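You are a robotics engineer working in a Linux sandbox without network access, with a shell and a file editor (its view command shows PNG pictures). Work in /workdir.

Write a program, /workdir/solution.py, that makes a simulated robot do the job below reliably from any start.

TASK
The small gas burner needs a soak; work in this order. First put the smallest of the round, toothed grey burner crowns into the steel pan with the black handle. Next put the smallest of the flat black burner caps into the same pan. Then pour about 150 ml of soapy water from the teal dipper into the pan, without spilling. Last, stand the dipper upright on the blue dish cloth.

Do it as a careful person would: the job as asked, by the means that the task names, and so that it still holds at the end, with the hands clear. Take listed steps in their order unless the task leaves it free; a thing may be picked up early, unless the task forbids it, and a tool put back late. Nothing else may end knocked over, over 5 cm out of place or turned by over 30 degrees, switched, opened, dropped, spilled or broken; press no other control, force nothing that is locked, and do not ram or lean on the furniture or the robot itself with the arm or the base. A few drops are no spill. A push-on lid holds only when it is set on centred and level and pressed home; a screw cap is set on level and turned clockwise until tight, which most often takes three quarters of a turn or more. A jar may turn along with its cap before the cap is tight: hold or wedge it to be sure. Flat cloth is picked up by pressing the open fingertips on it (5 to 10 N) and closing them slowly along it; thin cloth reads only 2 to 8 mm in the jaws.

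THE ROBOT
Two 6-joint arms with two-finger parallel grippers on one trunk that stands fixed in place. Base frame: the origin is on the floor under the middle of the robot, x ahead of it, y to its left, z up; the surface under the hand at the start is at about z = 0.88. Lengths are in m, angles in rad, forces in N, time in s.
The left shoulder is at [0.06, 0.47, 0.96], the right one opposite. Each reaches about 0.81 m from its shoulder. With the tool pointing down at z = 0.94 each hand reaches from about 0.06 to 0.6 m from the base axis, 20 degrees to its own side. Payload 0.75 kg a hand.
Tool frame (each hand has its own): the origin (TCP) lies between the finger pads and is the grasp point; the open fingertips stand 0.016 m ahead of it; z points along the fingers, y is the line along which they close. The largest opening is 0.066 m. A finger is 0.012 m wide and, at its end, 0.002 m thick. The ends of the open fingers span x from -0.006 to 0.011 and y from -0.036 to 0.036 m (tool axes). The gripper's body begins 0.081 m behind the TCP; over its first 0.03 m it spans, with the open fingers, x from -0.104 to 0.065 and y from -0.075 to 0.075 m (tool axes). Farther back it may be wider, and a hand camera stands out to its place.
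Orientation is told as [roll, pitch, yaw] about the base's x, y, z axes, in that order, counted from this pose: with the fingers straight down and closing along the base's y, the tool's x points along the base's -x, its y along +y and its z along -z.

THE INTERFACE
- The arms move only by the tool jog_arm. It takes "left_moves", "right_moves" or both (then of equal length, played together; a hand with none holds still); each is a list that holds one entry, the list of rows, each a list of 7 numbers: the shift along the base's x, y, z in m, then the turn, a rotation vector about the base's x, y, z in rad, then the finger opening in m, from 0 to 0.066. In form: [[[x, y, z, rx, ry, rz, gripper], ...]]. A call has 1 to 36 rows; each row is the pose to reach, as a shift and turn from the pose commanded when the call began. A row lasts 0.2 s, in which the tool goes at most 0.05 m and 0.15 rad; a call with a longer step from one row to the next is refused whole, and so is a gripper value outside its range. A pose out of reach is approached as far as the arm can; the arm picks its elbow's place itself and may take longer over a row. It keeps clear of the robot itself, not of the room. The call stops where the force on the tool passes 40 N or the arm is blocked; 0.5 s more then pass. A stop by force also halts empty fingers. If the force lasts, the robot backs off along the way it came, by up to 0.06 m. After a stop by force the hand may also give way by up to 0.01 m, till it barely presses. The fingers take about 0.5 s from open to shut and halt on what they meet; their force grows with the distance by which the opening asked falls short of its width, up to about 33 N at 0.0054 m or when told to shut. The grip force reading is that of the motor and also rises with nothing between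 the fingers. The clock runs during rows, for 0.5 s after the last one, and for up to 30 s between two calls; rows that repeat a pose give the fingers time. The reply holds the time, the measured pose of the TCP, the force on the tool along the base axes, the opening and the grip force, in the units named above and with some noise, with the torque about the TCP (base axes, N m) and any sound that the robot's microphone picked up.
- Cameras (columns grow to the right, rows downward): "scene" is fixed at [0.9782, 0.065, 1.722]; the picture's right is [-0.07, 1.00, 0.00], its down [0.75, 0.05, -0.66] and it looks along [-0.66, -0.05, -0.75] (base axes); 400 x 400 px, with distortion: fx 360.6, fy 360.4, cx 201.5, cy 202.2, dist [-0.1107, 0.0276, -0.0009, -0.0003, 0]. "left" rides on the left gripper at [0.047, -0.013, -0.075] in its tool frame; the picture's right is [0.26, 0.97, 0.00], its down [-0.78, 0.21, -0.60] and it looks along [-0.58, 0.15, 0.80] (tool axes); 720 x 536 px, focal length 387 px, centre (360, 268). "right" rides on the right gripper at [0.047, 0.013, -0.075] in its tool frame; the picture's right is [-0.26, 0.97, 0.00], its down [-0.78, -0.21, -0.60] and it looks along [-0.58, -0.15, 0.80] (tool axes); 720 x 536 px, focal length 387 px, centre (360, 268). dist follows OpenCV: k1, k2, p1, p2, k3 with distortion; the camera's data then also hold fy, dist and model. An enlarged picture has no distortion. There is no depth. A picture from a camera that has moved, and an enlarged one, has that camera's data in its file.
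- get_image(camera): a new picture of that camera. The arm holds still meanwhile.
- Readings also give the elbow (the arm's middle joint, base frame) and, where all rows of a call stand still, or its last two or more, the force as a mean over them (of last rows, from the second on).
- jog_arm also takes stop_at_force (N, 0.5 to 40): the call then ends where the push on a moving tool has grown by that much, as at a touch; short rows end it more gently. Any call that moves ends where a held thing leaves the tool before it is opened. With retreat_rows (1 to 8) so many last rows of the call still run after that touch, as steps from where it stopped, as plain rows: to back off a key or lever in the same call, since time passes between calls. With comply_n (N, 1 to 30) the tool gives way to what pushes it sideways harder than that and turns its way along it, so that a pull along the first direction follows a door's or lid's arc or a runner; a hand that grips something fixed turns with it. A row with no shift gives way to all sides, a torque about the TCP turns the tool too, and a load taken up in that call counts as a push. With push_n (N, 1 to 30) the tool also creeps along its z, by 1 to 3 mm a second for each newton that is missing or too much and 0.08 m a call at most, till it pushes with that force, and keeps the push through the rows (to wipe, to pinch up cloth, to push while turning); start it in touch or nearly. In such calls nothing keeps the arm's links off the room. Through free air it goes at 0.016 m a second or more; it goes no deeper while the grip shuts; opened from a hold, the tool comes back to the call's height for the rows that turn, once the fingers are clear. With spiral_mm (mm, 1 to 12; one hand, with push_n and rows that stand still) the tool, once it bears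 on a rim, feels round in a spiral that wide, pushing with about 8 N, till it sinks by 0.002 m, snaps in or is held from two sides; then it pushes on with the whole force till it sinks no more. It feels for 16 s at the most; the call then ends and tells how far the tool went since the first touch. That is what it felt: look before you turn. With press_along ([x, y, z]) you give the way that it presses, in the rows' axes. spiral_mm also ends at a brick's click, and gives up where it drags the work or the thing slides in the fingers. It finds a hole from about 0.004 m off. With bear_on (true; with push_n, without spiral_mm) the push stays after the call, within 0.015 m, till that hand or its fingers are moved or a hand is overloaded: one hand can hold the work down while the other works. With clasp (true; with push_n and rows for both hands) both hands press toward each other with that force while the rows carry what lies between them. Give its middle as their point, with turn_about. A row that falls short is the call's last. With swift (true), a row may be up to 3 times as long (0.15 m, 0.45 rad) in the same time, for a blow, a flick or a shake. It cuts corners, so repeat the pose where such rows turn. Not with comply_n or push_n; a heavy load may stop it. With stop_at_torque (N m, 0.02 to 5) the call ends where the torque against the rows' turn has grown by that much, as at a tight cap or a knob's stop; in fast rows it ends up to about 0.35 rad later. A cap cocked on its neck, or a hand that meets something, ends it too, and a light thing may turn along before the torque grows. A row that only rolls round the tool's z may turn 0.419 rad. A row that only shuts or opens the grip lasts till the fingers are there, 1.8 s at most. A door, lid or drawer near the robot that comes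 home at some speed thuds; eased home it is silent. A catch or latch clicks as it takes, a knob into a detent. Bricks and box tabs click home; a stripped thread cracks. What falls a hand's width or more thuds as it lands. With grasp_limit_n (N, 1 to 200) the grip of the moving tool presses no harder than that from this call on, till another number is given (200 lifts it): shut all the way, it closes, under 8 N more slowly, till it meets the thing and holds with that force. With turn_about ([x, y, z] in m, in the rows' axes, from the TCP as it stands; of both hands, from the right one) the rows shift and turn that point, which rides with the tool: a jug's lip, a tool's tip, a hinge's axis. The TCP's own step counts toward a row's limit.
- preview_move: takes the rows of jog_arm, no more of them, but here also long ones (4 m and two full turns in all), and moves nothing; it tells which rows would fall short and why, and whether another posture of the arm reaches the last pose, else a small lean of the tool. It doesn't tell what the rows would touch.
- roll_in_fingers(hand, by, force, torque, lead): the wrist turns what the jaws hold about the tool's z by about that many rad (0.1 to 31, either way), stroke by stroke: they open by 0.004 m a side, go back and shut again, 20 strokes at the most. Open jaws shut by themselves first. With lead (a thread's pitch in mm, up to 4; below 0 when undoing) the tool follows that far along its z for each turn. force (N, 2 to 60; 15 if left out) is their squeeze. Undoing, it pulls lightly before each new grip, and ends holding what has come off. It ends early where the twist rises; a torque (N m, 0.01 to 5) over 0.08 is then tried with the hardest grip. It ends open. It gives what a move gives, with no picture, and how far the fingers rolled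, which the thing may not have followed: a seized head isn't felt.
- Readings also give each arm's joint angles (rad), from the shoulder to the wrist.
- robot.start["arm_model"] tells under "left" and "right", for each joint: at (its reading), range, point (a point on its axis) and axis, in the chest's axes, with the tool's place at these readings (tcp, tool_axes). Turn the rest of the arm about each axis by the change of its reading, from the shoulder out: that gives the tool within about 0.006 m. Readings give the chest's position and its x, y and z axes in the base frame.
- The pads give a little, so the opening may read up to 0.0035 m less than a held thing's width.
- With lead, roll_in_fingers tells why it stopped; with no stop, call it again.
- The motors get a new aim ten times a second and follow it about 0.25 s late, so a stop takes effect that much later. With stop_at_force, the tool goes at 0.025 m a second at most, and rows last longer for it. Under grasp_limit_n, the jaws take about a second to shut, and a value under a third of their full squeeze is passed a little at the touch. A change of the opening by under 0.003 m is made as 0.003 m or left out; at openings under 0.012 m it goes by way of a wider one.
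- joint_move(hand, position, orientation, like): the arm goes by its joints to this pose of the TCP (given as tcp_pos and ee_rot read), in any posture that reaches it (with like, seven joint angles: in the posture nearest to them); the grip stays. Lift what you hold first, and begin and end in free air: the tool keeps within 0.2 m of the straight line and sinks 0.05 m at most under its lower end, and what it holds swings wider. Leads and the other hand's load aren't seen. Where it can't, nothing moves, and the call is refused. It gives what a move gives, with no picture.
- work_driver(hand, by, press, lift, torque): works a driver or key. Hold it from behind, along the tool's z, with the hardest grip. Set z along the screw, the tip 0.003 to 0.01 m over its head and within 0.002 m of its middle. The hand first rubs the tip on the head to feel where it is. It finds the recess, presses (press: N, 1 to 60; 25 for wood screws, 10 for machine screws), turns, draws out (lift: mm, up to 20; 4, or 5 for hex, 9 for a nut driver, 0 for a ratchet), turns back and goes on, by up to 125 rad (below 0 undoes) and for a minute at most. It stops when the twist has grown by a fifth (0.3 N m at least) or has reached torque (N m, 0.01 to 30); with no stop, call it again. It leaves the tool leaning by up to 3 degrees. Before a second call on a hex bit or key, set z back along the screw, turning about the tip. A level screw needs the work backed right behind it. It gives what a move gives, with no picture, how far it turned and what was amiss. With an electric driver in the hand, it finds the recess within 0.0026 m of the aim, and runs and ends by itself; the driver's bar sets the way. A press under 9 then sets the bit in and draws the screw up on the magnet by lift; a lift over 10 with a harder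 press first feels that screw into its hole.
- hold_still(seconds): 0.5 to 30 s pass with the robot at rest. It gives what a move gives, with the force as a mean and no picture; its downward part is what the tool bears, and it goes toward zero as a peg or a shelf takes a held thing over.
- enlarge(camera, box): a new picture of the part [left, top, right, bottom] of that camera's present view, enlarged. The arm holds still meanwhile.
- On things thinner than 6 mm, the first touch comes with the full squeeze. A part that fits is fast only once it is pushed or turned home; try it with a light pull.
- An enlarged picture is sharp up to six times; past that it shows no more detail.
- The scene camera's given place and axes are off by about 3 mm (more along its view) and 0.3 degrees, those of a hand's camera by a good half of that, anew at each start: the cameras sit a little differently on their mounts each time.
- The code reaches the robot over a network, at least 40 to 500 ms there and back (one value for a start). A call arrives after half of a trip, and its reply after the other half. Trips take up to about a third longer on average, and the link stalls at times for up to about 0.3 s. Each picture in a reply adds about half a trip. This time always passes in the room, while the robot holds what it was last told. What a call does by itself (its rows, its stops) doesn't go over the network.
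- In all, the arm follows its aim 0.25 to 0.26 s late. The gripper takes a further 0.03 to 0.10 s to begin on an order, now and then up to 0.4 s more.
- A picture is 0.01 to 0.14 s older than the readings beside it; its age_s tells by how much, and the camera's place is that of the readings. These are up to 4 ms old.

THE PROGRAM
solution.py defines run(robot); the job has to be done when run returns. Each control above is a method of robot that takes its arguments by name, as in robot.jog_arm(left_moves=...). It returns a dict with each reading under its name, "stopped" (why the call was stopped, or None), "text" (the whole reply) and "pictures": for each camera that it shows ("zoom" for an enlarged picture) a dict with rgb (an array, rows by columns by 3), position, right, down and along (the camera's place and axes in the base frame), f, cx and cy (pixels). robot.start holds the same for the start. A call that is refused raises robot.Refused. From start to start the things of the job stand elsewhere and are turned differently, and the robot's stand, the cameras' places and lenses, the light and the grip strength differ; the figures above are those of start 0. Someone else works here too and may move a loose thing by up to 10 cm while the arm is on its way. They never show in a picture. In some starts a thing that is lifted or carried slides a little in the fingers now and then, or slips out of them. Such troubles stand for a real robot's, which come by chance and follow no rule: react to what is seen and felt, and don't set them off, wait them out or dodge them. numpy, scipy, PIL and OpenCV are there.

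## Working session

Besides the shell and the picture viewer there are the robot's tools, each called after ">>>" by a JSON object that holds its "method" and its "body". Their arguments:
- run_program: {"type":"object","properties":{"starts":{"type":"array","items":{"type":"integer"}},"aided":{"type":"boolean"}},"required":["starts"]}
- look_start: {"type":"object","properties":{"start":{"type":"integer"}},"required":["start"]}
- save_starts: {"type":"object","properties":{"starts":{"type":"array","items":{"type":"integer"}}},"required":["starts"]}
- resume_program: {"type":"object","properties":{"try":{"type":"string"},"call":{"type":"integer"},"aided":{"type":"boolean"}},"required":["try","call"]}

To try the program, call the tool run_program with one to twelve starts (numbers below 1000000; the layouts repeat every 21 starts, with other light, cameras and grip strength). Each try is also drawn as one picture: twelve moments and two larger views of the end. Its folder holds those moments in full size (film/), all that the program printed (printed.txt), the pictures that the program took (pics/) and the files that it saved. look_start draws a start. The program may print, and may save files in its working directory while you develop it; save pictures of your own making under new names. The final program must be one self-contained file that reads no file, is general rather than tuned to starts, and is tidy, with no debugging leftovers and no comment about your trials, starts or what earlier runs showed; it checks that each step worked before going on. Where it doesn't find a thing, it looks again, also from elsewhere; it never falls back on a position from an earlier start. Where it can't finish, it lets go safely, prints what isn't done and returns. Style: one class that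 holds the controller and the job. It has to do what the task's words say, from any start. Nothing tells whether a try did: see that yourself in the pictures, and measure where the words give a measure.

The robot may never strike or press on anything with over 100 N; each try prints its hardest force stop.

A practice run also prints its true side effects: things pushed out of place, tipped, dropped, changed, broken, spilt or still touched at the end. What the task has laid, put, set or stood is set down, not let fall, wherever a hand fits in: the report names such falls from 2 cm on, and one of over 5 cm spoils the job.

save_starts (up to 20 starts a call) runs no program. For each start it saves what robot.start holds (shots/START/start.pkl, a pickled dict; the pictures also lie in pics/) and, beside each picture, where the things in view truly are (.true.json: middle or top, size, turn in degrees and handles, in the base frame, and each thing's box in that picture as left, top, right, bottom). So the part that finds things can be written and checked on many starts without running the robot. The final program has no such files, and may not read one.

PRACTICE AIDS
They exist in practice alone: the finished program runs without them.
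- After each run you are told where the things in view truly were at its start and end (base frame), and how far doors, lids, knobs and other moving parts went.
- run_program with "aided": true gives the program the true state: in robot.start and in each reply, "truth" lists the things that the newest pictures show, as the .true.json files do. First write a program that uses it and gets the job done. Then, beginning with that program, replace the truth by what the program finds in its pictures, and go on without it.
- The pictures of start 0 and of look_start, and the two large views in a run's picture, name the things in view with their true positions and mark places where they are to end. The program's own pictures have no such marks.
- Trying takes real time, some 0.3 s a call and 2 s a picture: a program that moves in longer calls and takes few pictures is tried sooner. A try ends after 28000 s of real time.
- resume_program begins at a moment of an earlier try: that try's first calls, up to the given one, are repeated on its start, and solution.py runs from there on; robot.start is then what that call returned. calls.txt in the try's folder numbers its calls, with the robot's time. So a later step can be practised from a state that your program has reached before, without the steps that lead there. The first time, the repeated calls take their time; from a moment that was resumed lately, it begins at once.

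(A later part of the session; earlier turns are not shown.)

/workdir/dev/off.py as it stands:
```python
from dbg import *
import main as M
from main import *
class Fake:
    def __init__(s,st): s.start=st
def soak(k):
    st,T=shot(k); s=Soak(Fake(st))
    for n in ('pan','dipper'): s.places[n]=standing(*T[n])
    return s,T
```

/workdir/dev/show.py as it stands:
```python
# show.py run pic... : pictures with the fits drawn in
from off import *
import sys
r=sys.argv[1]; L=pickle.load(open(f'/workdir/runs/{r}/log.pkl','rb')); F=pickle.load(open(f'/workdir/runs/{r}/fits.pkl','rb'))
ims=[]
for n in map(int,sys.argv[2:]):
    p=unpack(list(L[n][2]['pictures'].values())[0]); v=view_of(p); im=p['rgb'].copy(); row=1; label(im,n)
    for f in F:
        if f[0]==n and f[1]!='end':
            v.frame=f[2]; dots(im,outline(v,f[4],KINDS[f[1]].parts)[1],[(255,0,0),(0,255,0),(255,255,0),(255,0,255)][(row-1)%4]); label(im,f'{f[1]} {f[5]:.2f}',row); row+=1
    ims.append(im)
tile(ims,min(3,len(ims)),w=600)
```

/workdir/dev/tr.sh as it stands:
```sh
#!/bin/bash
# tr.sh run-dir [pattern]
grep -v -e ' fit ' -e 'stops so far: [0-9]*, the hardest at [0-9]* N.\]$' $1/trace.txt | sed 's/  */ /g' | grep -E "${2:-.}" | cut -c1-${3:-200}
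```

```bash
cd /workdir; for k in 40 48 57; do echo == $k; dev/tr.sh runs/022_start$k 'grip\(right, 0\)|follow|low_way|!!|>>|lies_in|put_back|tip|gauge|plan_pinch|plan_pour' 170; done
```

```text
== 40
 [26-25 t44 c0.0] plan_pinch(crown) -> <[ 0.0035 -0.002 0.0206] y150 l21.5> 
 [36-36 t65 c0.0] grip(right, 0) -> None gap 0.0464 F [4.2, 1.8, 6.6] z 0.8999
 [37-37 t67] follow at [ 0.384 -0.172 0.9246] miss [ 1.2 -0.4 -0.4] q3 1.43 gap 0.0464
 [38-37 t67 c0.1] low_way(<[ 0.4408 -0.008 0.9383] y110 l25.8>) -> . low 30 of 51
 [38-38 t72] follow at [ 0.4 -0.1435 0.9296] miss [0.2 0.6 1.6] q3 1.29 gap 0.0464
 [40-40 t76] follow at [ 0.4402 -0.0099 0.9394] miss [-0.6 -1.9 1.1] q3 0.77 gap 0.0464
 [41-41 t78] follow at [0.432 0.0121 0.9167] miss [ -1.1 -1. -11.6] q3 0.68 gap 0.0464
 [42-42 t79] follow at [0.4338 0.0148 0.9359] miss [0.8 1.7 7.6] q3 0.62 gap 0.0464
 [43-43 t80] follow at [0.4317 0.0147 0.9295] miss [-1.4 1.6 1.2] q3 0.65 gap 0.0464
 [44-44 t82] follow at [0.4333 0.0114 0.9072] miss [ 0.2 -1.6 -1.1] q3 0.73 gap 0.0464
 [47-51 t100 c0.8] lies_in_pan(crown) -> True err [ 6.7 -4.5 -1. ] yaw 0.0 true rel [-15. 31. 5.] tilt 0 pan [ 0.44 -0.01 0.88]
 [55-54 t103 c0.1] plan_pinch(cap) -> <[ 0.0005 -0.0019 0.013 ] y105 l0.0> 
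 [70-70 t132 c0.0] grip(right, 0) -> None gap 0.0526 F [-10.6, -6.2, 6.3] z 0.8928
 [71-71 t134] follow at [ 0.4951 -0.1641 0.9131] miss [-0.4 -0.3 -4.7] q3 1.01 gap 0.0526
 [72-71 t134 c0.1] low_way(<[ 0.4466 -0.0112 0.9378] y5 l21.5>) -> . low 27 of 51
 >> 73 stopped in row 16 (right hand): the held thing left the tool; the commanded pose is now the measured one ['stopped in row 16 (right hand): the held thing left the 
 [72-73 t145] set_in_pan(cap) !! the cap slipped out of the hand
[52-73 t145] put_in_pan(cap) !! the cap slipped out of the hand
 [77-87 t184 c1.5] lies_in_pan(cap) -> False true rel [ 51. -158. 0.] tilt 0 pan [ 0.44 -0.01 0.88]
 [93-92 t194 c0.1] plan_pinch(cap) -> <[ 0.001 -0.0017 0.013 ] y120 l0.0> 
 >> 93 None ['right hand out of reach, approached as far as the arm can: row 21 (row 21: the arm is stretched; short by 0.009 m and 0.017 rad)']
 [106-106 t218 c0.0] grip(right, 0) -> None gap 0.0526 F [13.5, 7.8, 12.9] z 0.8929
 [107-107 t220] follow at [ 0.4985 -0.173 0.9185] miss [0.3 0.2 0.6] q3 1.03 gap 0.0526
 [108-107 t220 c0.1] low_way(<[ 0.4471 -0.0119 0.9382] y5 l21.5>) -> . low 28 of 51
 [108-109 t233] follow at [ 0.4958 -0.1597 0.9134] miss [ -0.9 0.4 -12.8] q3 0.98 gap 0.0526
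 [111-111 t237] follow at [ 0.4476 -0.0117 0.937 ] miss [ 0.5 0.1 -1.2] q3 0.86 gap 0.0526
 [112-112 t239] follow at [ 0.4706 -0.0087 0.9267] miss [-1.6 1. -1.5] q3 0.70 gap 0.0526
 [113-113 t241] follow at [ 0.4721 -0.0093 0.9312] miss [-0.1 0.3 3. ] q3 0.71 gap 0.0526
 [114-114 t242] follow at [ 0.4721 -0.0097 0.9289] miss [-0.1 -0.1 0.8] q3 0.73 gap 0.0526
 [115-115 t244] follow at [ 0.4725 -0.0106 0.9048] miss [ 0.3 -1. -3.3] q3 0.78 gap 0.0526
 [116-116 t245] follow at [ 0.4743 -0.0101 0.9105] miss [ 2.1 -0.5 2.4] q3 0.76 gap 0.0526
 [117-117 t247] follow at [ 0.4735 -0.0115 0.9091] miss [ 1.4 -1.9 0.9] q3 0.78 gap 0.0526
 [120-124 t265 c0.6] lies_in_pan(cap) -> True err [ 2.1 -0.5 -1. ] yaw 0.0 true rel [33. 1. 5.] tilt 0 pan [ 0.445 -0.011 0.88 ]
 [152-151 t326 c0.0] plan_pour() -> 0.5236 
 [160-161 t353 c0.1] gauge() -> 561.3 poured 0 held_back -290
 [162-173 t386 c0.7] tip(0.5236, 0.3117, 0.529) -> None tipped 29.41
 [177-178 t391 c0.1] gauge() -> 435.2 poured 126 held_back 106
 [179-188 t419 c0.7] tip(0.5236, 0.4334, 0.5352) -> None tipped 30.04
 [194-195 t426 c0.1] gauge() -> 412.6 poured 149 held_back 95
== 48
 [26-25 t44 c0.1] plan_pinch(crown) -> <[-0.0039 0.001 0.0206] y-15 l21.5> 
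 [36-36 t67 c0.0] grip(right, 0) -> None gap 0.0462 F [1.0, 4.8, 7.7] z 0.9001
 [37-37 t68] follow at [ 0.3429 -0.0812 0.9243] miss [-0.4 -1.1 -0.8] q3 1.46 gap 0.0462
 [38-37 t68 c0.1] low_way(<[0.4458 0.0412 0.9387] y83 l30.1>) -> . low 28 of 51
 [38-39 t82] follow at [ 0.3469 -0.0725 0.9223] miss [-2.2 -3.2 -7.1] q3 1.40 gap 0.0462
 [41-41 t87] follow at [0.4492 0.04 0.9469] miss [ 3.4 -1.2 8.2] q3 0.75 gap 0.0462
 [42-42 t88] follow at [0.4465 0.0568 0.9151] miss [ -1.4 -1.1 -13.6] q3 0.66 gap 0.0462
 [43-43 t90] follow at [0.448 0.058 0.934] miss [0.2 0.1 5.3] q3 0.60 gap 0.0462
 [44-44 t91] follow at [0.4485 0.0586 0.931 ] miss [0.7 0.7 2.3] q3 0.63 gap 0.0462
 [45-45 t94] follow at [0.4461 0.059 0.9047] miss [-1.8 1.1 -4. ] q3 0.71 gap 0.0462
 [46-46 t95] follow at [0.4463 0.0577 0.9052] miss [-1.5 -0.2 -3.6] q3 0.70 gap 0.0462
 [47-47 t96] follow at [0.4486 0.0574 0.9164] miss [ 0.8 -0.5 7.7] q3 0.67 gap 0.0462
 [50-54 t117 c0.7] lies_in_pan(crown) -> True err [ 4.7 0.6 -1. ] yaw 0.0 true rel [ 4. 24.8 5. ] tilt 0 pan [0.441 0.0392 0.88 ]
 [58-57 t119 c0.1] plan_pinch(cap) -> <[0.0017 0.001 0.013 ] y-150 l0.0> 
 [69-69 t139 c0.0] grip(right, 0) -> None gap 0.0525 F [1.7, 0.7, 9.4] z 0.8947
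 [70-70 t140] follow at [ 0.4853 -0.2276 0.9156] miss [-1.1 0.4 -4.1] q3 1.28 gap 0.0525
 [71-70 t140 c0.1] low_way(<[0.4448 0.0359 0.9509] y68 l25.8>) -> . low 36 of 51
 >> 72 stopped in row 5 (right hand): the held thing left the tool; the commanded pose is now the measured one ['stopped in row 5 (right hand): the held thing left the to
 [71-72 t148] set_in_pan(cap) !! the cap slipped out of the hand
[55-72 t148] put_in_pan(cap) !! the cap slipped out of the hand
 [75-85 t184 c1.8] lies_in_pan(cap) -> False true rel [ 37. -267.2 0. ] tilt 0 pan [0.441 0.0392 0.88 ]
 [91-90 t194 c0.1] plan_pinch(cap) -> <[0.0017 0.001 0.013 ] y-150 l0.0> 
 [101-101 t214 c0.0] grip(right, 0) -> None gap 0.0525 F [-0.7, 0.4, 8.6] z 0.8956
 [102-102 t216] follow at [ 0.4854 -0.2256 0.9152] miss [-0.9 -0.5 -5.4] q3 1.27 gap 0.0525
 [103-102 t216 c0.1] low_way(<[0.4452 0.0344 0.9514] y68 l25.8>) -> . low 36 of 51
 [103-104 t226] follow at [ 0.486 -0.1172 0.9158] miss [-2.2 -0.8 -7.8] q3 1.05 gap 0.0525
 [106-106 t231] follow at [0.4474 0.0354 0.9491] miss [ 2.1 1.1 -2.4] q3 0.76 gap 0.0525
 [107-107 t232] follow at [0.4476 0.0401 0.9374] miss [-0.8 -2.1 -4.1] q3 0.73 gap 0.0525
 [108-108 t234] follow at [0.4486 0.0432 0.9422] miss [0.2 1.1 0.8] q3 0.69 gap 0.0525
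 >> 109 stopped in row 5 (right hand): the held thing left the tool; the commanded pose is now the measured one ['stopped in row 5 (right hand): the held thing left the t
 [109-109 t236] move(right, <[0.4484 0.0421 0.9214] y68 l25.8>, 0.3, 0.003) !! the cap slipped out of the hand
 [103-109 t236] set_in_pan(cap) !! the cap slipped out of the hand
[75-109 t236] put_in_pan(cap) !! the cap slipped out of the hand
 [113-116 t258 c0.7] lies_in_pan(cap) -> True err [6.3 1.8 4.1] yaw 0.5 true rel [-11. -5.2 3. ] tilt 20 pan [0.441 0.0392 0.88 ]
 [141-140 t310 c0.0] plan_pour() -> 0.3491 
 [146-147 t329 c0.1] gauge() -> 561.8 poured 0 held_back -290
 [148-158 t361 c0.9] tip(0.3491, 0.3112, 0.5285) -> None tipped 29.48
 [162-163 t365 c0.1] gauge() -> 421.6 poured 140 held_back 93
== 57
 [26-25 t42 c0.1] plan_pinch(crown) -> <[-0.002 0.0035 0.0206] y-60 l21.5> 
 [39-39 t70 c0.0] grip(right, 0) -> None gap 0.0465 F [-0.5, 0.4, 5.1] z 0.8996
 [40-40 t72] follow at [ 0.3032 -0.0987 0.9202] miss [ 0.3 -0.2 -4.4] q3 1.36 gap 0.0465
 [41-40 t72 c0.1] low_way(<[0.4402 0.0407 0.9433] y23 l30.1>) -> . low 33 of 51
 >> 41 stopped in row 5 (right hand): the held thing left the tool; the commanded pose is now the measured one ['stopped in row 5 (right hand): the held thing left the to
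 [41-41 t75] set_in_pan(crown) !! the crown slipped out of the hand
[23-41 t75] put_in_pan(crown) !! the crown slipped out of the hand
 [45-55 t117 c1.6] lies_in_pan(crown) -> False true rel [-137. -141. 0.] tilt 0 pan [0.44 0.04 0.88]
 [62-61 t128 c0.0] plan_pinch(crown) -> <[-0.002 0.0035 0.0206] y-60 l21.5> 
 [76-76 t160 c0.0] grip(right, 0) -> None gap 0.0465 F [1.2, 6.6, 8.6] z 0.8996
 >> 77 stopped in row 6 (right hand): the held thing left the tool; the commanded pose is now the measured one ['stopped in row 6 (right hand): the held thing left the to
 [77-77 t162] move(right, <[ 0.2981 -0.0986 0.9246] y-60 l21.6>, 0.6) !! the crown slipped out of the hand
 [56-77 t162] pick(crown) !! the crown slipped out of the hand
[45-77 t162] put_in_pan(crown) !! the crown slipped out of the hand
 [81-91 t204 c1.6] lies_in_pan(crown) -> False true rel [-136. -144. 0.] tilt 0 pan [0.44 0.04 0.88]
 [98-97 t215 c0.0] plan_pinch(crown) -> <[-0.002 0.0035 0.0206] y-60 l21.5> 
 [111-111 t246 c0.0] grip(right, 0) -> None gap 0.0461 F [-0.9, 0.2, 5.4] z 0.9010
 [112-112 t248] follow at [ 0.298 -0.1011 0.923 ] miss [-1.2 -0.2 -3. ] q3 1.39 gap 0.0461
 [113-112 t248 c0.1] low_way(<[0.4384 0.043 0.9446] y83 l30.1>) -> . low 32 of 51
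 [113-114 t260] follow at [ 0.3226 -0.0579 0.9324] miss [ 0.2 0.7 -7.6] q3 1.17 gap 0.046
 [116-116 t265] follow at [0.4423 0.0424 0.9353] miss [ 3.9 -0.6 -9.3] q3 0.80 gap 0.046
 [117-117 t267] follow at [0.4412 0.0666 0.9392] miss [0.3 1.4 4.5] q3 0.61 gap 0.046
 >> 118 stopped in row 3 (right hand): the force on the tool passed its limit at 40 N (the readings are from after the stop); the commanded pose is now the measured one [
 [118-119 t270] follow at [0.4385 0.0656 0.908 ] miss [ -2.5 0.4 -26.6] q3 0.65 gap 0.046
 >> 120 stopped in row 6 (right hand): the force on the tool passed its limit at 40 N (the readings are from after the stop); the commanded pose is now the measured one [
 [120-121 t274] follow at [0.44 0.0654 0.9241] miss [ -0.9 0.2 -10.5] q3 0.67 gap 0.046
 [122-122 t276] follow at [0.4405 0.0651 0.9151] miss [-0.4 -0.1 0.5] q3 0.70 gap 0.046
 [125-129 t296 c0.6] lies_in_pan(crown) -> True err [-0.4 1.9 -1. ] yaw 0.0 true rel [ 2. 30. 5.] tilt 0 pan [0.44 0.04 0.88]
 [133-132 t299 c0.0] plan_pinch(cap) -> <[0.0014 0.0014 0.013 ] y-135 l0.0> 
 [147-147 t324 c0.0] grip(right, 0) -> None gap 0.0526 F [3.3, -0.7, 10.0] z 0.8946
 [148-148 t326] follow at [ 0.3965 -0.189 0.9146] miss [-1.5 1.6 -5. ] q3 1.59 gap 0.0526
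 [149-148 t326 c0.1] low_way(<[0.4348 0.0374 0.9508] y68 l25.8>) -> . low 35 of 51
 [149-150 t338] follow at [ 0.4253 -0.1033 0.9166] miss [-0.2 -1.7 -5.9] q3 1.36 gap 0.0526
 [152-152 t342] follow at [0.4348 0.0376 0.9445] miss [ 0. 0.2 -6.3] q3 0.87 gap 0.0521
 [153-153 t344] follow at [0.4393 0.0475 0.9377] miss [ 0.4 -0.3 -3.1] q3 0.77 gap 0.0521
 [154-154 t345] follow at [0.4397 0.048 0.942 ] miss [0.8 0.2 1.2] q3 0.77 gap 0.0521
 [155-155 t347] follow at [0.4379 0.0481 0.9197] miss [-1. 0.4 -1.1] q3 0.85 gap 0.0521
 [158-162 t369 c0.5] lies_in_pan(cap) -> True err [ 0.2 2.3 -4.1] yaw 0.0 true rel [ -0. -24.8 5. ] tilt 0 pan [0.434 0.0408 0.88 ]
 [189-188 t428 c0.0] plan_pour() -> 0.3491 
 [194-195 t444 c0.1] gauge() -> 559.8 poured 0 held_back -292
 [196-206 t477 c0.8] tip(0.3491, 0.3131, 0.5304) -> None tipped 29.99
 [210-211 t483 c0.1] gauge() -> 433.7 poured 126 held_back 115
 [212-221 t511 c0.6] tip(0.3491, 0.4433, 0.5453) -> None tipped 30.83
 [225-226 t516 c0.1] gauge() -> 410.7 poured 149 held_back 108
```

```bash
cd /workdir; for d in runs/022_start51 runs/020_* runs/017_*; do echo == $d; dev/tr.sh $d ' tip|gauge|plan_pour' 170; done
```

```text
== runs/022_start51
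 [107-106 t210 c0.0] plan_pour() -> 0.5236 
 [114-115 t227 c0.1] gauge() -> 559.1 poured 0 held_back -292
 [116-126 t259 c0.7] tip(0.5236, 0.3137, 0.531) -> None tipped 29.61
 [130-131 t263 c0.1] gauge() -> 428.9 poured 130 held_back 103
 [132-141 t290 c0.4] tip(0.5236, 0.4368, 0.5349) -> None tipped 29.94
 [145-146 t295 c0.1] gauge() -> 418.3 poured 141 held_back 99
== runs/020_start40
 [120-119 t246 c0.0] plan_pour() -> 0.5236 
 [127-128 t271 c0.0] gauge() -> 560.9 poured 0 held_back -291
 [129-139 t302 c0.4] tip(0.5236, 0.312, 0.5293) -> None tipped 29.46
 [143-144 t307 c0.1] gauge() -> 434.8 poured 126 held_back 106
 [145-155 t335 c0.4] tip(0.5236, 0.4341, 0.5359) -> None tipped 29.56
 [159-160 t340 c0.1] gauge() -> 415.6 poured 145 held_back 89
== runs/020_start49
 [125-124 t246 c0.0] plan_pour() -> 0.5236 
 [131-132 t265 c0.1] gauge() -> 551.5 poured 0 held_back -300
 [133-143 t296 c0.4] tip(0.5236, 0.3209, 0.538) -> None tipped 30.73
 [147-148 t301 c0.1] gauge() -> 384.8 poured 167 held_back 81
== runs/020_start50
 [111-110 t228 c0.0] plan_pour() -> 0.5236 
 [116-117 t244 c0.0] gauge() -> 565.2 poured 0 held_back -286
 [118-128 t276 c0.4] tip(0.5236, 0.308, 0.5254) -> None tipped 30.01
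 [132-133 t281 c0.1] gauge() -> 437.6 poured 128 held_back 120
 [134-143 t309 c0.4] tip(0.5236, 0.4437, 0.5443) -> None tipped 31.33
 [147-148 t314 c0.1] gauge() -> 416.5 poured 149 held_back 124
== runs/020_start51
 [114-113 t241 c0.0] plan_pour() -> 0.5236 
 [120-121 t256 c0.1] gauge() -> 568 poured 0 held_back -284
 [122-125 t262] tip(0.5236, 0.3053, 0.5229) !! the pan is not where it was
 [131-130 t272 c0.0] plan_pour() -> 0.5236 
 [136-137 t286 c0.1] gauge() -> 560.9 poured 7 held_back -291
 [138-141 t291] tip(0.5236, 0.3121, 0.5229) !! the pan is not where it was
 [147-146 t302 c0.0] plan_pour() -> 0.5236 
 [151-152 t314 c0.1] gauge() -> 559.7 poured 8 held_back -292
 [153-156 t319] tip(0.5236, 0.3131, 0.5229) !! the pan is not where it was
 [162-161 t330 c0.0] plan_pour() -> 0.5236 
 [167-168 t343 c0.0] gauge() -> 561.9 poured 6 held_back -290
 [169-172 t348] tip(0.5236, 0.3111, 0.5229) !! the pan is not where it was
 [178-177 t359 c0.0] plan_pour() -> 0.5236 
 [182-183 t371 c0.1] gauge() -> 561.6 poured 6 held_back -290
 [184-187 t377] tip(0.5236, 0.3114, 0.5229) !! the pan is not where it was
 [193-192 t387 c0.0] plan_pour() -> 0.5236 
 [199-200 t402 c0.1] gauge() -> 558.1 poured 10 held_back -293
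 [201-204 t407] tip(0.5236, 0.3147, 0.5229) !! the pan is not where it was
== runs/020_start52
 [117-116 t244 c0.0] plan_pour() -> 0.5236 
 [122-123 t260 c0.0] gauge() -> 566.6 poured 0 held_back -285
 [124-134 t292 c0.4] tip(0.5236, 0.3066, 0.5241) -> None tipped 28.95
 [138-139 t296 c0.1] gauge() -> 460 poured 107 held_back 122
 [140-149 t325 c0.4] tip(0.5236, 0.4253, 0.5451) -> None tipped 30.93
 [153-154 t330 c0.1] gauge() -> 414.7 poured 152 held_back 114
== runs/020_start53
 [110-109 t217 c0.0] plan_pour() -> 0.5236 
 [117-118 t240 c0.1] gauge() -> 565.6 poured 0 held_back -286
 [119-129 t272 c0.4] tip(0.5236, 0.3077, 0.5251) -> None tipped 29.98
 [133-134 t276 c0.1] gauge() -> 434.4 poured 131 held_back 116
 [135-144 t303 c0.4] tip(0.5236, 0.4432, 0.5404) -> None tipped 30.29
 [148-149 t308 c0.1] gauge() -> 420.7 poured 145 held_back 108
== runs/020_start54
 [110-109 t227 c0.0] plan_pour() -> 0.5236 
 [116-117 t244 c0.1] gauge() -> 564.1 poured 0 held_back -287
 [118-129 t279 c0.4] tip(0.5236, 0.309, 0.5265) -> None tipped 29.09
 [133-134 t284 c0.1] gauge() -> 439.9 poured 124 held_back 104
 [135-145 t314 c0.4] tip(0.5236, 0.4278, 0.5313) -> None tipped 29.65
 [149-150 t319 c0.1] gauge() -> 428.2 poured 136 held_back 103
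 [151-160 t347 c0.4] tip(0.5236, 0.4375, 0.5304) -> None tipped 29.99
 [164-165 t353 c0.1] gauge() -> 417 poured 147 held_back 98
== runs/020_start55
 [108-107 t217 c0.0] plan_pour() -> 0.5236 
 [114-115 t239 c0.1] gauge() -> 560.7 poured 0 held_back -291
 [116-127 t274 c0.4] tip(0.5236, 0.3122, 0.5295) -> None tipped 29.54
 [131-132 t279 c0.1] gauge() -> 445.2 poured 115 held_back 118
 [133-142 t308 c0.4] tip(0.5236, 0.4356, 0.5473) -> None tipped 31.06
 [147-148 t315 c0.1] gauge() -> 410.2 poured 151 held_back 112
== runs/017_start37
 [121-120 t244 c0.0] plan_pour() -> 0.3491 
 [127-128 t261 c0.1] gauge() -> 631.9 poured 0 held_back -330
 [129-139 t292 c0.5] tip(0.3491, 0.3351, 0.5298) -> None tipped 30.47
 [143-144 t297 c0.1] gauge() -> 458.8 poured 173 held_back 109
== runs/017_start40
== runs/017_start42
 [119-118 t268 c0.0] plan_pour() -> 0.6981 
 [125-126 t287 c0.1] gauge() -> 638.2 poured 0 held_back -324
 [127-137 t321 c0.5] tip(0.6981, 0.3299, 0.5247) -> None tipped 30.02
 [141-142 t327 c0.1] gauge() -> 500.1 poured 138 held_back 141
== runs/017_start44
 [133-132 t293 c0.0] plan_pour() -> 0.5236 
 [140-141 t314 c0.1] gauge() -> 629.7 poured 0 held_back -333
 [142-152 t348 c0.5] tip(0.5236, 0.3369, 0.5316) -> None tipped 30.17
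 [156-157 t354 c0.1] gauge() -> 469.5 poured 160 held_back 114
== runs/017_start46
 [109-108 t220 c0.0] plan_pour() -> 0.5236 
 [114-115 t235 c0.1] gauge() -> 627.3 poured 0 held_back -335
 [116-126 t266 c0.4] tip(0.5236, 0.3389, 0.5335) -> None tipped 30.30
 [130-131 t271 c0.1] gauge() -> 456.1 poured 171 held_back 103
== runs/017_start48
 [120-119 t242 c0.0] plan_pour() -> 0.3491 
 [125-126 t261 c0.1] gauge() -> 633 poured 0 held_back -329
 [127-137 t292 c0.4] tip(0.3491, 0.3342, 0.5289) -> None tipped 30.07
 [141-142 t297 c0.1] gauge() -> 464.4 poured 169 held_back 106
```

```bash
cd /workdir; dev/tr.sh runs/022_start55 '.' 230 | sed -n '/take_dipper/,/plan_standing/p'; echo; dev/tr.sh runs/022_start55 'pan' 230 | tail -12
```

```text
 [106-131 t277 c2.1] take_dipper() -> None 
 [132-131 t277 c0.0] plan_pour() -> 0.5236 
 [132-133 t290 c0.0] bring([..], 0.6) -> None D <[ 0.3618 -0.094 0.9995] y120 l0.7> tiltxy [0.4 0.6] true tilt 3 yaw 122.0 foot [0.998, 1.097] low 0.9988 dH [-4.9 5.8 -0.7] gap 0.019
 [132-133 t290 c0.2] carry(<[ 0.3662 -0.0946 1. ] y120 l0.0>) -> None D <[ 0.3618 -0.094 0.9995] y120 l0.7> tiltxy [0.4 0.6] true tilt 3 yaw 122.0 foot [0.998, 1.097] low 0.9988 dH [-4.9 5.8 -0.7] gap 0.019
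 [134-134 t290 c0.1] watch_dipper() -> view D <[ 0.3679 -0.0917 1.0002] y120 l2.3> tiltxy [ 0.2 -2.3] true tilt 3 yaw 122.0 foot [0.998, 1.097] low 0.9980 dH [-2.4 6.4 -0.5] gap 0.019
 [135-137 t296 c0.0] move(left, <[ 0.3147 -0.0149 1.0574] y122 l31.8>, 0.3, 0.003) -> None miss [ 0.8 -0.5 5.3] [-0.2 -0.3 -0.1] F [1.4, -0.4, -14.1] m 0.80
 [138-138 t296 c0.3] look_for(pan, [ 0.4355 -0.0546 0.88 ], 0.12) -> True err [-4.6 5.4 -0. ] yaw -0.2
 [138-138 t296 c0.3] check_place(pan, 0.006) -> None 
 [132-138 t296 c0.6] hover(0.5236) -> None 
 [140-140 t299 c0.1] watch_dipper() -> view D <[ 0.3676 -0.0948 1.0083] y120 l0.5> tiltxy [-0.5 -0.3] true tilt 1 yaw 122.0 foot [1.007, 1.102] low 1.0078 dH [-2.2 6.7 -0.8] gap 0.019
 [139-140 t299 c0.1] gauge() -> 560.3 poured 0 held_back -291
 [141-141 t303 c0.0] bring([..], 0.5) -> None D <[ 0.3697 -0.0914 0.9791] y121 l17.9> tiltxy [ 0.2 17.9] true tilt 17 yaw 122.0 foot [0.954, 1.091] low 0.9619 dH [-2.2 6.4 -1.3] gap 0.019
 [142-142 t303 c0.1] watch_dipper() -> view D <[ 0.3699 -0.0919 0.9787] y122 l18.0> tiltxy [ 0.1 18. ] true tilt 17 yaw 122.0 foot [0.954, 1.091] low 0.9614 dH [-4.8 5.1 -2.1] gap 0.019
 [143-143 t305 c0.0] move(left, <[ 0.3341 -0.004 1.038 ] y131 l37.1>, 0.3, 0.003) -> None miss [ 0.8 0.8 -0.4] [-0.2 0.1 0. ] F [-14.7, 16.7, -12.5] m 0.78
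 [144-144 t305 c0.3] look_for(pan, [ 0.4355 -0.0546 0.88 ], 0.12) -> True err [-4.8 5.2 -0. ] yaw -0.0
 [144-144 t305 c0.3] check_place(pan, 0.006) -> None 
 [145-146 t316 c0.2] bring([..], 0.1) -> None D <[ 0.3746 -0.0913 0.9952] y120 l30.3> tiltxy [-0.5 30.3] true tilt 29 yaw 120.0 foot [0.954, 1.113] low 0.9669 dH [-3.9 4.7 -3.2] gap 0.0187
 [148-148 t323 c0.1] watch_dipper() -> view D <[ 0.3747 -0.0905 0.9947] y119 l29.6> tiltxy [-1. 29.6] true tilt 29 yaw 120.0 foot [0.954, 1.113] low 0.9671 dH [-1.9 6.5 -3.4] gap 0.0187
 [149-149 t326 c0.1] bring([..], 0.5) -> None D <[ 0.368 -0.0928 0.9798] y120 l17.7> tiltxy [ 0. 17.7] true tilt 18 yaw 122.0 foot [0.954, 1.093] low 0.9628 dH [-1.5 7.6 -3. ] gap 0.0187
 [151-151 t332 c0.0] bring([..], 0.5) -> None D <[ 0.364 -0.096 1.0037] y120 l0.3> tiltxy [-0.1 0.3] true tilt 0 yaw 122.0 foot [1.004, 1.096] low 1.0034 dH [-1.7 7.5 -1.5] gap 0.0187
 [141-151 t332 c0.9] tip(0.5236, 0.3126, 0.5299) -> None tipped 29.56
 [152-152 t332 c0.1] watch_dipper() -> view D <[ 0.3646 -0.0958 1.0031] y120 l0.6> tiltxy [0.3 0.5] true tilt 0 yaw 122.0 foot [1.004, 1.096] low 1.0025 dH [-1.7 6.8 -1.3] gap 0.0187
 [153-154 t336 c0.0] move(left, <[ 0.3138 -0.0158 1.0577] y122 l32.0>, 0.3, 0.003) -> None miss [-1.6 -1.7 1.4] [-0.6 -0. -0.3] F [5.5, -10.7, -6.8] m 0.80
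 [155-155 t336 c0.3] look_for(pan, [ 0.4355 -0.0546 0.88 ], 0.12) -> True err [-4.3 5.6 0. ] yaw -0.1
 [155-155 t336 c0.3] check_place(pan, 0.006) -> None 
 [152-155 t336 c0.3] hover(0.5236) -> None 
 [157-157 t339 c0.1] watch_dipper() -> view D <[ 0.3647 -0.0975 1.0048] y120 l0.8> tiltxy [-0.7 0.2] true tilt 1 yaw 122.0 foot [1.003, 1.098] low 1.0041 dH [-1.6 6.7 -0.9] gap 0.0187
 [156-157 t339 c0.1] gauge() -> 441.6 poured 119 held_back 115
 [158-158 t344 c0.0] bring([..], 0.5) -> None D <[ 0.3704 -0.0904 0.9853] y120 l24.7> tiltxy [ 0.5 24.7] true tilt 24 yaw 122.0 foot [0.951, 1.104] low 0.9619 dH [-1.2 7. -3. ] gap 0.0187
 [159-159 t344 c0.1] watch_dipper() -> view D <[ 0.3698 -0.0912 0.9858] y120 l24.7> tiltxy [-0.2 24.7] true tilt 24 yaw 122.0 foot [0.951, 1.104] low 0.9624 dH [-2. 7.2 -4.2] gap 0.0187
 [160-160 t346 c0.0] move(left, <[ 0.3405 -0.0007 1.0427] y136 l40.9>, 0.3, 0.003) -> None miss [0.2 1.2 0.2] [-0.1 0. 0.1] F [-14.7, 15.1, -9.6] m 0.76
 [161-161 t346 c0.3] look_for(pan, [ 0.4355 -0.0546 0.88 ], 0.12) -> True err [-4.6 5.2 -0. ] yaw 0.0
 [161-161 t346 c0.3] check_place(pan, 0.006) -> None 
 [162-162 t352 c0.0] bring([..], 0.1) -> None D <[ 0.3744 -0.0897 0.9932] y120 l31.3> tiltxy [ 0.3 31.3] true tilt 31 yaw 122.0 foot [0.948, 1.116] low 0.9641 dH [-1.3 7.1 -4. ] gap 0.0187
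 [164-164 t358 c0.1] watch_dipper() -> view D <[ 0.3744 -0.0896 0.9933] y119 l31.2> tiltxy [-0.1 31.2] true tilt 31 yaw 122.0 foot [0.949, 1.116] low 0.9643 dH [ 0.9 8.3 -4.7] gap 0.0187
 [165-165 t361 c0.0] bring([..], 0.5) -> None D <[ 0.3686 -0.0925 0.9832] y120 l25.2> tiltxy [ 0.2 25.2] true tilt 24 yaw 122.0 foot [0.936, 1.104] low 0.9594 dH [ 2.1 8.9 -3.2] gap 0.02
 [167-167 t368 c0.0] bring([..], 0.5) -> None D <[ 0.3633 -0.0959 1.0021] y120 l0.2> tiltxy [-0.1 0.1] true tilt 3 yaw 124.0 foot [0.988, 1.098] low 1.0019 dH [1. 9.4 0.8] gap 0.02
 [158-167 t368 c0.6] tip(0.5236, 0.436, 0.5446) -> None tipped 31.25
 [168-168 t368 c0.1] watch_dipper() -> view D <[ 0.3624 -0.0906 0.9925] y121 l3.6> tiltxy [ 3.5 -0.9] true tilt 3 yaw 124.0 foot [0.988, 1.098] low 0.9890 dH [-1. 7.7 -0.4] gap 0.02
 [169-169 t371 c0.0] move(left, <[ 0.3137 -0.0178 1.0616] y123 l35.6>, 0.3, 0.003) -> None miss [ 0.9 1.7 -1.7] [ 0.1 0. -0. ] F [11.3, -23.3, 2.1] m 0.83
 [170-170 t371 c0.2] look_for(pan, [ 0.4355 -0.0546 0.88 ], 0.12) -> True err [-4.3 5.6 0. ] yaw -0.3
 [170-170 t371 c0.2] check_place(pan, 0.006) -> None 
 [168-170 t371 c0.3] hover(0.5236) -> None 
 [172-172 t374 c0.1] watch_dipper() -> view D <[ 0.3662 -0.0933 0.9978] y121 l0.2> tiltxy [-0.1 0.2] true tilt 0 yaw 122.0 foot [0.999, 1.091] low 0.9976 dH [-2.4 6.2 -1.4] gap 0.02
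 [171-172 t374 c0.1] gauge() -> 408 poured 152 held_back 114
[106-172 t374 c5.0] pour() -> None 
 [173-173 t374 c0.1] see_cloth() -> [0.626 0.12 0.88 ] true [0.628 0.113 0.88 ]
 [174-173 t374 c0.0] plan_standing([0.626 0.12 0.88 ]) -> <[0.626 0.12 0.88 ] y150 l0.0> 

 [108-108 t230 c0.1] look_for(pan, [ 0.4322 -0.0533 0.8808], 0.02) -> True err [-4.5 5.4 -0. ] yaw 3.0
 [108-108 t230 c0.1] find(pan) -> None 
 [138-138 t296 c0.3] look_for(pan, [ 0.4355 -0.0546 0.88 ], 0.12) -> True err [-4.6 5.4 -0. ] yaw -0.2
 [138-138 t296 c0.3] check_place(pan, 0.006) -> None 
 [144-144 t305 c0.3] look_for(pan, [ 0.4355 -0.0546 0.88 ], 0.12) -> True err [-4.8 5.2 -0. ] yaw -0.0
 [144-144 t305 c0.3] check_place(pan, 0.006) -> None 
 [155-155 t336 c0.3] look_for(pan, [ 0.4355 -0.0546 0.88 ], 0.12) -> True err [-4.3 5.6 0. ] yaw -0.1
 [155-155 t336 c0.3] check_place(pan, 0.006) -> None 
 [161-161 t346 c0.3] look_for(pan, [ 0.4355 -0.0546 0.88 ], 0.12) -> True err [-4.6 5.2 -0. ] yaw 0.0
 [161-161 t346 c0.3] check_place(pan, 0.006) -> None 
 [170-170 t371 c0.2] look_for(pan, [ 0.4355 -0.0546 0.88 ], 0.12) -> True err [-4.3 5.6 0. ] yaw -0.3
 [170-170 t371 c0.2] check_place(pan, 0.006) -> None 
```

View /workdir/runs/022_start55/film.png

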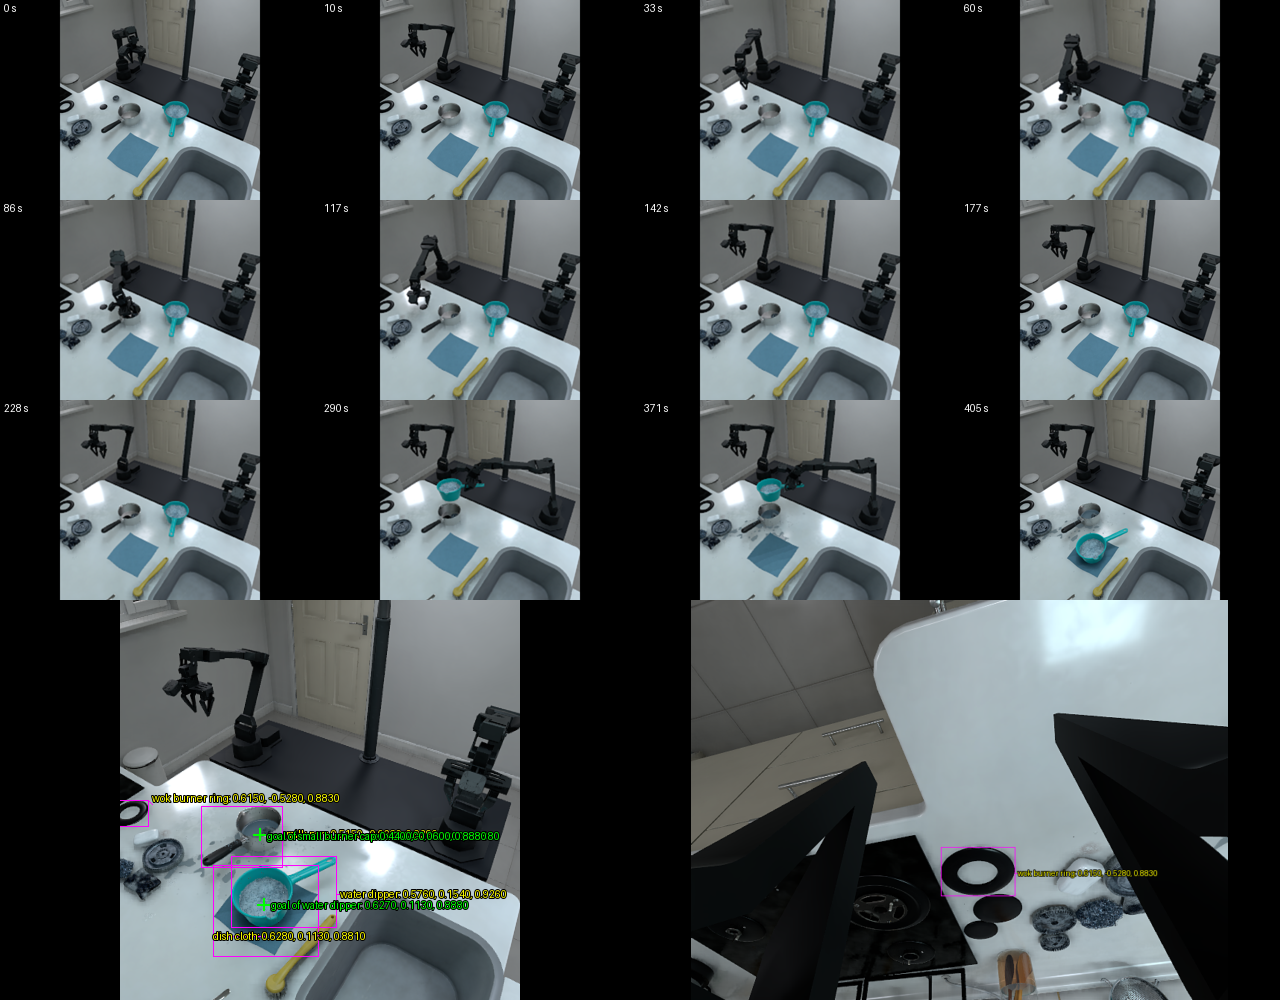

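```bash
cd /workdir; dev/tr.sh runs/022_start52 'bring|watch|tip|gauge|>>' 230 | sed -n '/17[0-9]-/,$p' | cut -c1-220; cd dev; python3 show.py 022_start55 164 168 172; cp /tmp/m.png /tmp/m1.png
```

```text
 [172-172 t395 c0.1] watch_dipper() -> view D <[0.3981 0.1153 0.8783] y179 l0.9> tiltxy [0. 0.9] true tilt 0 yaw 180.0 foot [0.88, 0.971] low 0.8774 dH [-0.9 -1.4 -1.7] gap 0.0183
 [175-175 t401 c0.1] watch_dipper() -> view D <[0.3971 0.1128 0.9075] y178 l1.5> tiltxy [0.5 1.4] true tilt 1 yaw 179.0 foot [0.908, 1.002] low 0.9060 dH [-0.9 0.3 -1.4] gap 0.0183
 [176-177 t412 c0.0] bring([..], 0.6) -> None D <[ 0.37 -0.0991 0.9901] y120 l1.7> tiltxy [ 1.7 -0.2] true tilt 2 yaw 122.0 foot [0.989, 1.09] low 0.9884 dH [ 0.6 -2.4 -1.9] gap 0.0183
 [178-178 t412 c0.1] watch_dipper() -> view D <[ 0.3734 -0.1003 0.9914] y121 l1.2> tiltxy [ 1.1 -0.5] true tilt 2 yaw 122.0 foot [0.989, 1.09] low 0.9903 dH [ 2. -3.8 -2.1] gap 0.0183
 [184-184 t420 c0.1] watch_dipper() -> view D <[ 0.371 -0.1011 1.0033] y120 l0.1> tiltxy [ 0. -0.] true tilt 1 yaw 121.0 foot [1.003, 1.098] low 1.0033 dH [ 1.8 -3.7 -1.6] gap 0.0183
 [183-184 t420 c0.1] gauge() -> 568.2 poured 0 held_back -283
 [185-185 t424 c0.0] bring([..], 0.5) -> None D <[ 0.3749 -0.0993 0.9764] y121 l17.1> tiltxy [ 0.6 17.1] true tilt 16 yaw 122.0 foot [0.951, 1.09] low 0.9600 dH [ 1. -3.7 -1.7] gap 0.0183
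 [186-186 t424 c0.1] watch_dipper() -> view D <[ 0.3754 -0.0992 0.9763] y121 l17.3> tiltxy [-0.2 17.3] true tilt 16 yaw 122.0 foot [0.951, 1.09] low 0.9596 dH [ 0.4 -2.9 -4.8] gap 0.0183
 [189-190 t436 c0.1] bring([..], 0.1) -> None D <[ 0.3765 -0.0996 0.9904] y120 l29.8> tiltxy [ 0.4 29.8] true tilt 29 yaw 120.0 foot [0.948, 1.114] low 0.9626 dH [ 0.2 -3.8 -4.5] gap 0.0183
 [192-192 t443 c0.0] watch_dipper() -> view D <[ 0.3782 -0.0979 0.9915] y120 l28.9> tiltxy [ 0.4 28.9] true tilt 29 yaw 120.0 foot [0.948, 1.114] low 0.9644 dH [ 0.1 -2.6 -2.8] gap 0.0183
 [193-193 t446 c0.0] bring([..], 0.5) -> None D <[ 0.3714 -0.104 0.9824] y120 l17.5> tiltxy [-0.5 17.5] true tilt 17 yaw 120.0 foot [0.955, 1.094] low 0.9656 dH [ 1.6 -1.9 -2.6] gap 0.0183
 [195-195 t452 c0.0] bring([..], 0.5) -> None D <[ 0.3678 -0.106 1.003 ] y119 l0.3> tiltxy [-0.2 0.2] true tilt 1 yaw 120.0 foot [0.999, 1.096] low 1.0027 dH [ 0.8 -0.8 -0.5] gap 0.0183
 [185-195 t452 c0.7] tip(0.5236, 0.3052, 0.5227) -> None tipped 28.94
 [196-196 t452 c0.0] watch_dipper() -> view D <[ 0.3674 -0.1076 0.9999] y119 l0.9> tiltxy [0.6 0.7] true tilt 1 yaw 120.0 foot [1.0, 1.096] low 0.9989 dH [ 2.2 -2.9 -1.7] gap 0.0183
 [200-200 t457 c0.1] watch_dipper() -> view D <[ 0.3696 -0.1047 1.0013] y120 l0.2> tiltxy [-0.2 -0. ] true tilt 1 yaw 121.0 foot [1.002, 1.094] low 1.0011 dH [ 1.8 -3.7 -1.2] gap 0.0183
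 [199-200 t457 c0.1] gauge() -> 453.1 poured 115 held_back 115
 [201-201 t462 c0.0] bring([..], 0.5) -> None D <[ 0.3772 -0.0976 0.9815] y121 l24.1> tiltxy [ 1.3 24. ] true tilt 20 yaw 121.0 foot [0.947, 1.1] low 0.9587 dH [ 1.8 -3.9 -3.6] gap 0.0183
 [202-202 t462 c0.1] watch_dipper() -> view D <[ 0.3799 -0.094 0.9802] y121 l20.5> tiltxy [ 0.9 20.5] true tilt 20 yaw 121.0 foot [0.947, 1.1] low 0.9606 dH [ 0.4 -2.3 -3.9] gap 0.0183
 [206-206 t471 c0.1] bring([..], 0.1) -> None D <[ 0.3789 -0.0987 0.9911] y120 l30.4> tiltxy [ 0.3 30.4] true tilt 30 yaw 121.0 foot [0.945, 1.114] low 0.9628 dH [ 0.8 -2.5 -3.4] gap 0.0183
 [208-208 t478 c0.1] watch_dipper() -> view D <[ 0.3795 -0.0976 0.9896] y120 l30.4> tiltxy [ 0.9 30.4] true tilt 30 yaw 121.0 foot [0.943, 1.113] low 0.9613 dH [ 0.5 -2.1 -2.6] gap 0.0183
 [209-209 t480 c0.0] bring([..], 0.5) -> None D <[ 0.3736 -0.102 0.9895] y120 l24.6> tiltxy [-0.4 24.6] true tilt 24 yaw 120.0 foot [0.953, 1.105] low 0.9662 dH [ 1.2 -1.4 -1.9] gap 0.0183
 [211-211 t487 c0.0] bring([..], 0.5) -> None D <[ 0.3674 -0.1061 1.0064] y119 l0.6> tiltxy [-0.6 -0. ] true tilt 1 yaw 121.0 foot [1.003, 1.098] low 1.0058 dH [ 1.6 -0.9 0. ] gap 0.0186
 [201-211 t487 c0.7] tip(0.5236, 0.4251, 0.537) -> None tipped 30.37
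 [212-212 t487 c0.0] watch_dipper() -> view D <[ 0.367 -0.1078 1.0035] y119 l0.3> tiltxy [0.3 0.2] true tilt 1 yaw 121.0 foot [1.003, 1.098] low 1.0032 dH [ 2.3 -3.4 -1.9] gap 0.0186
 [217-217 t494 c0.0] watch_dipper() -> view D <[ 0.3672 -0.103 1.0002] y120 l0.1> tiltxy [-0. 0.1] true tilt 1 yaw 121.0 foot [1.0, 1.094] low 1.0000 dH [ 2.1 -2.8 -1.9] gap 0.0186
 [216-217 t494 c0.1] gauge() -> 427.8 poured 140 held_back 117
 [219-220 t504 c0.1] bring([..], 0.6) -> None D <[0.6273 0.1095 0.9298] y150 l0.4> tiltxy [-0.4 -0.1] true tilt 1 yaw 151.0 foot [0.928, 1.021] low 0.9294 dH [ 4.2 -3.1 -0.2] gap 0.0186
 [222-222 t504 c0.1] watch_dipper() -> view D <[0.6242 0.1132 0.9274] y149 l0.2> tiltxy [-0.2 -0.2] true tilt 1 yaw 151.0 foot [0.927, 1.021] low 0.9272 dH [ 1.8 1.1 -2. ] gap 0.0186
 [224-224 t506 c0.1] watch_dipper() -> view D <[0.6274 0.1076 0.8995] y150 l0.3> tiltxy [ 0.2 -0.2] true tilt 1 yaw 151.0 foot [0.9, 0.994] low 0.8992 dH [ 1. 0.6 -1.1] gap 0.0186
 [226-226 t509 c0.1] watch_dipper() -> view D <[0.6282 0.1118 0.8833] y149 l0.2> tiltxy [0.2 0.1] true tilt 1 yaw 152.0 foot [0.884, 0.978] low 0.8831 dH [ 2.5 2.8 -1.2] gap 0.0186
 [228-228 t511 c0.1] watch_dipper() -> view D <[0.627 0.1078 0.8806] y150 l0.1> tiltxy [0. 0.1] true tilt 1 yaw 152.0 foot [0.881, 0.974] low 0.8805 dH [ 2.5 2.9 -1.3] gap 0.0186
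```

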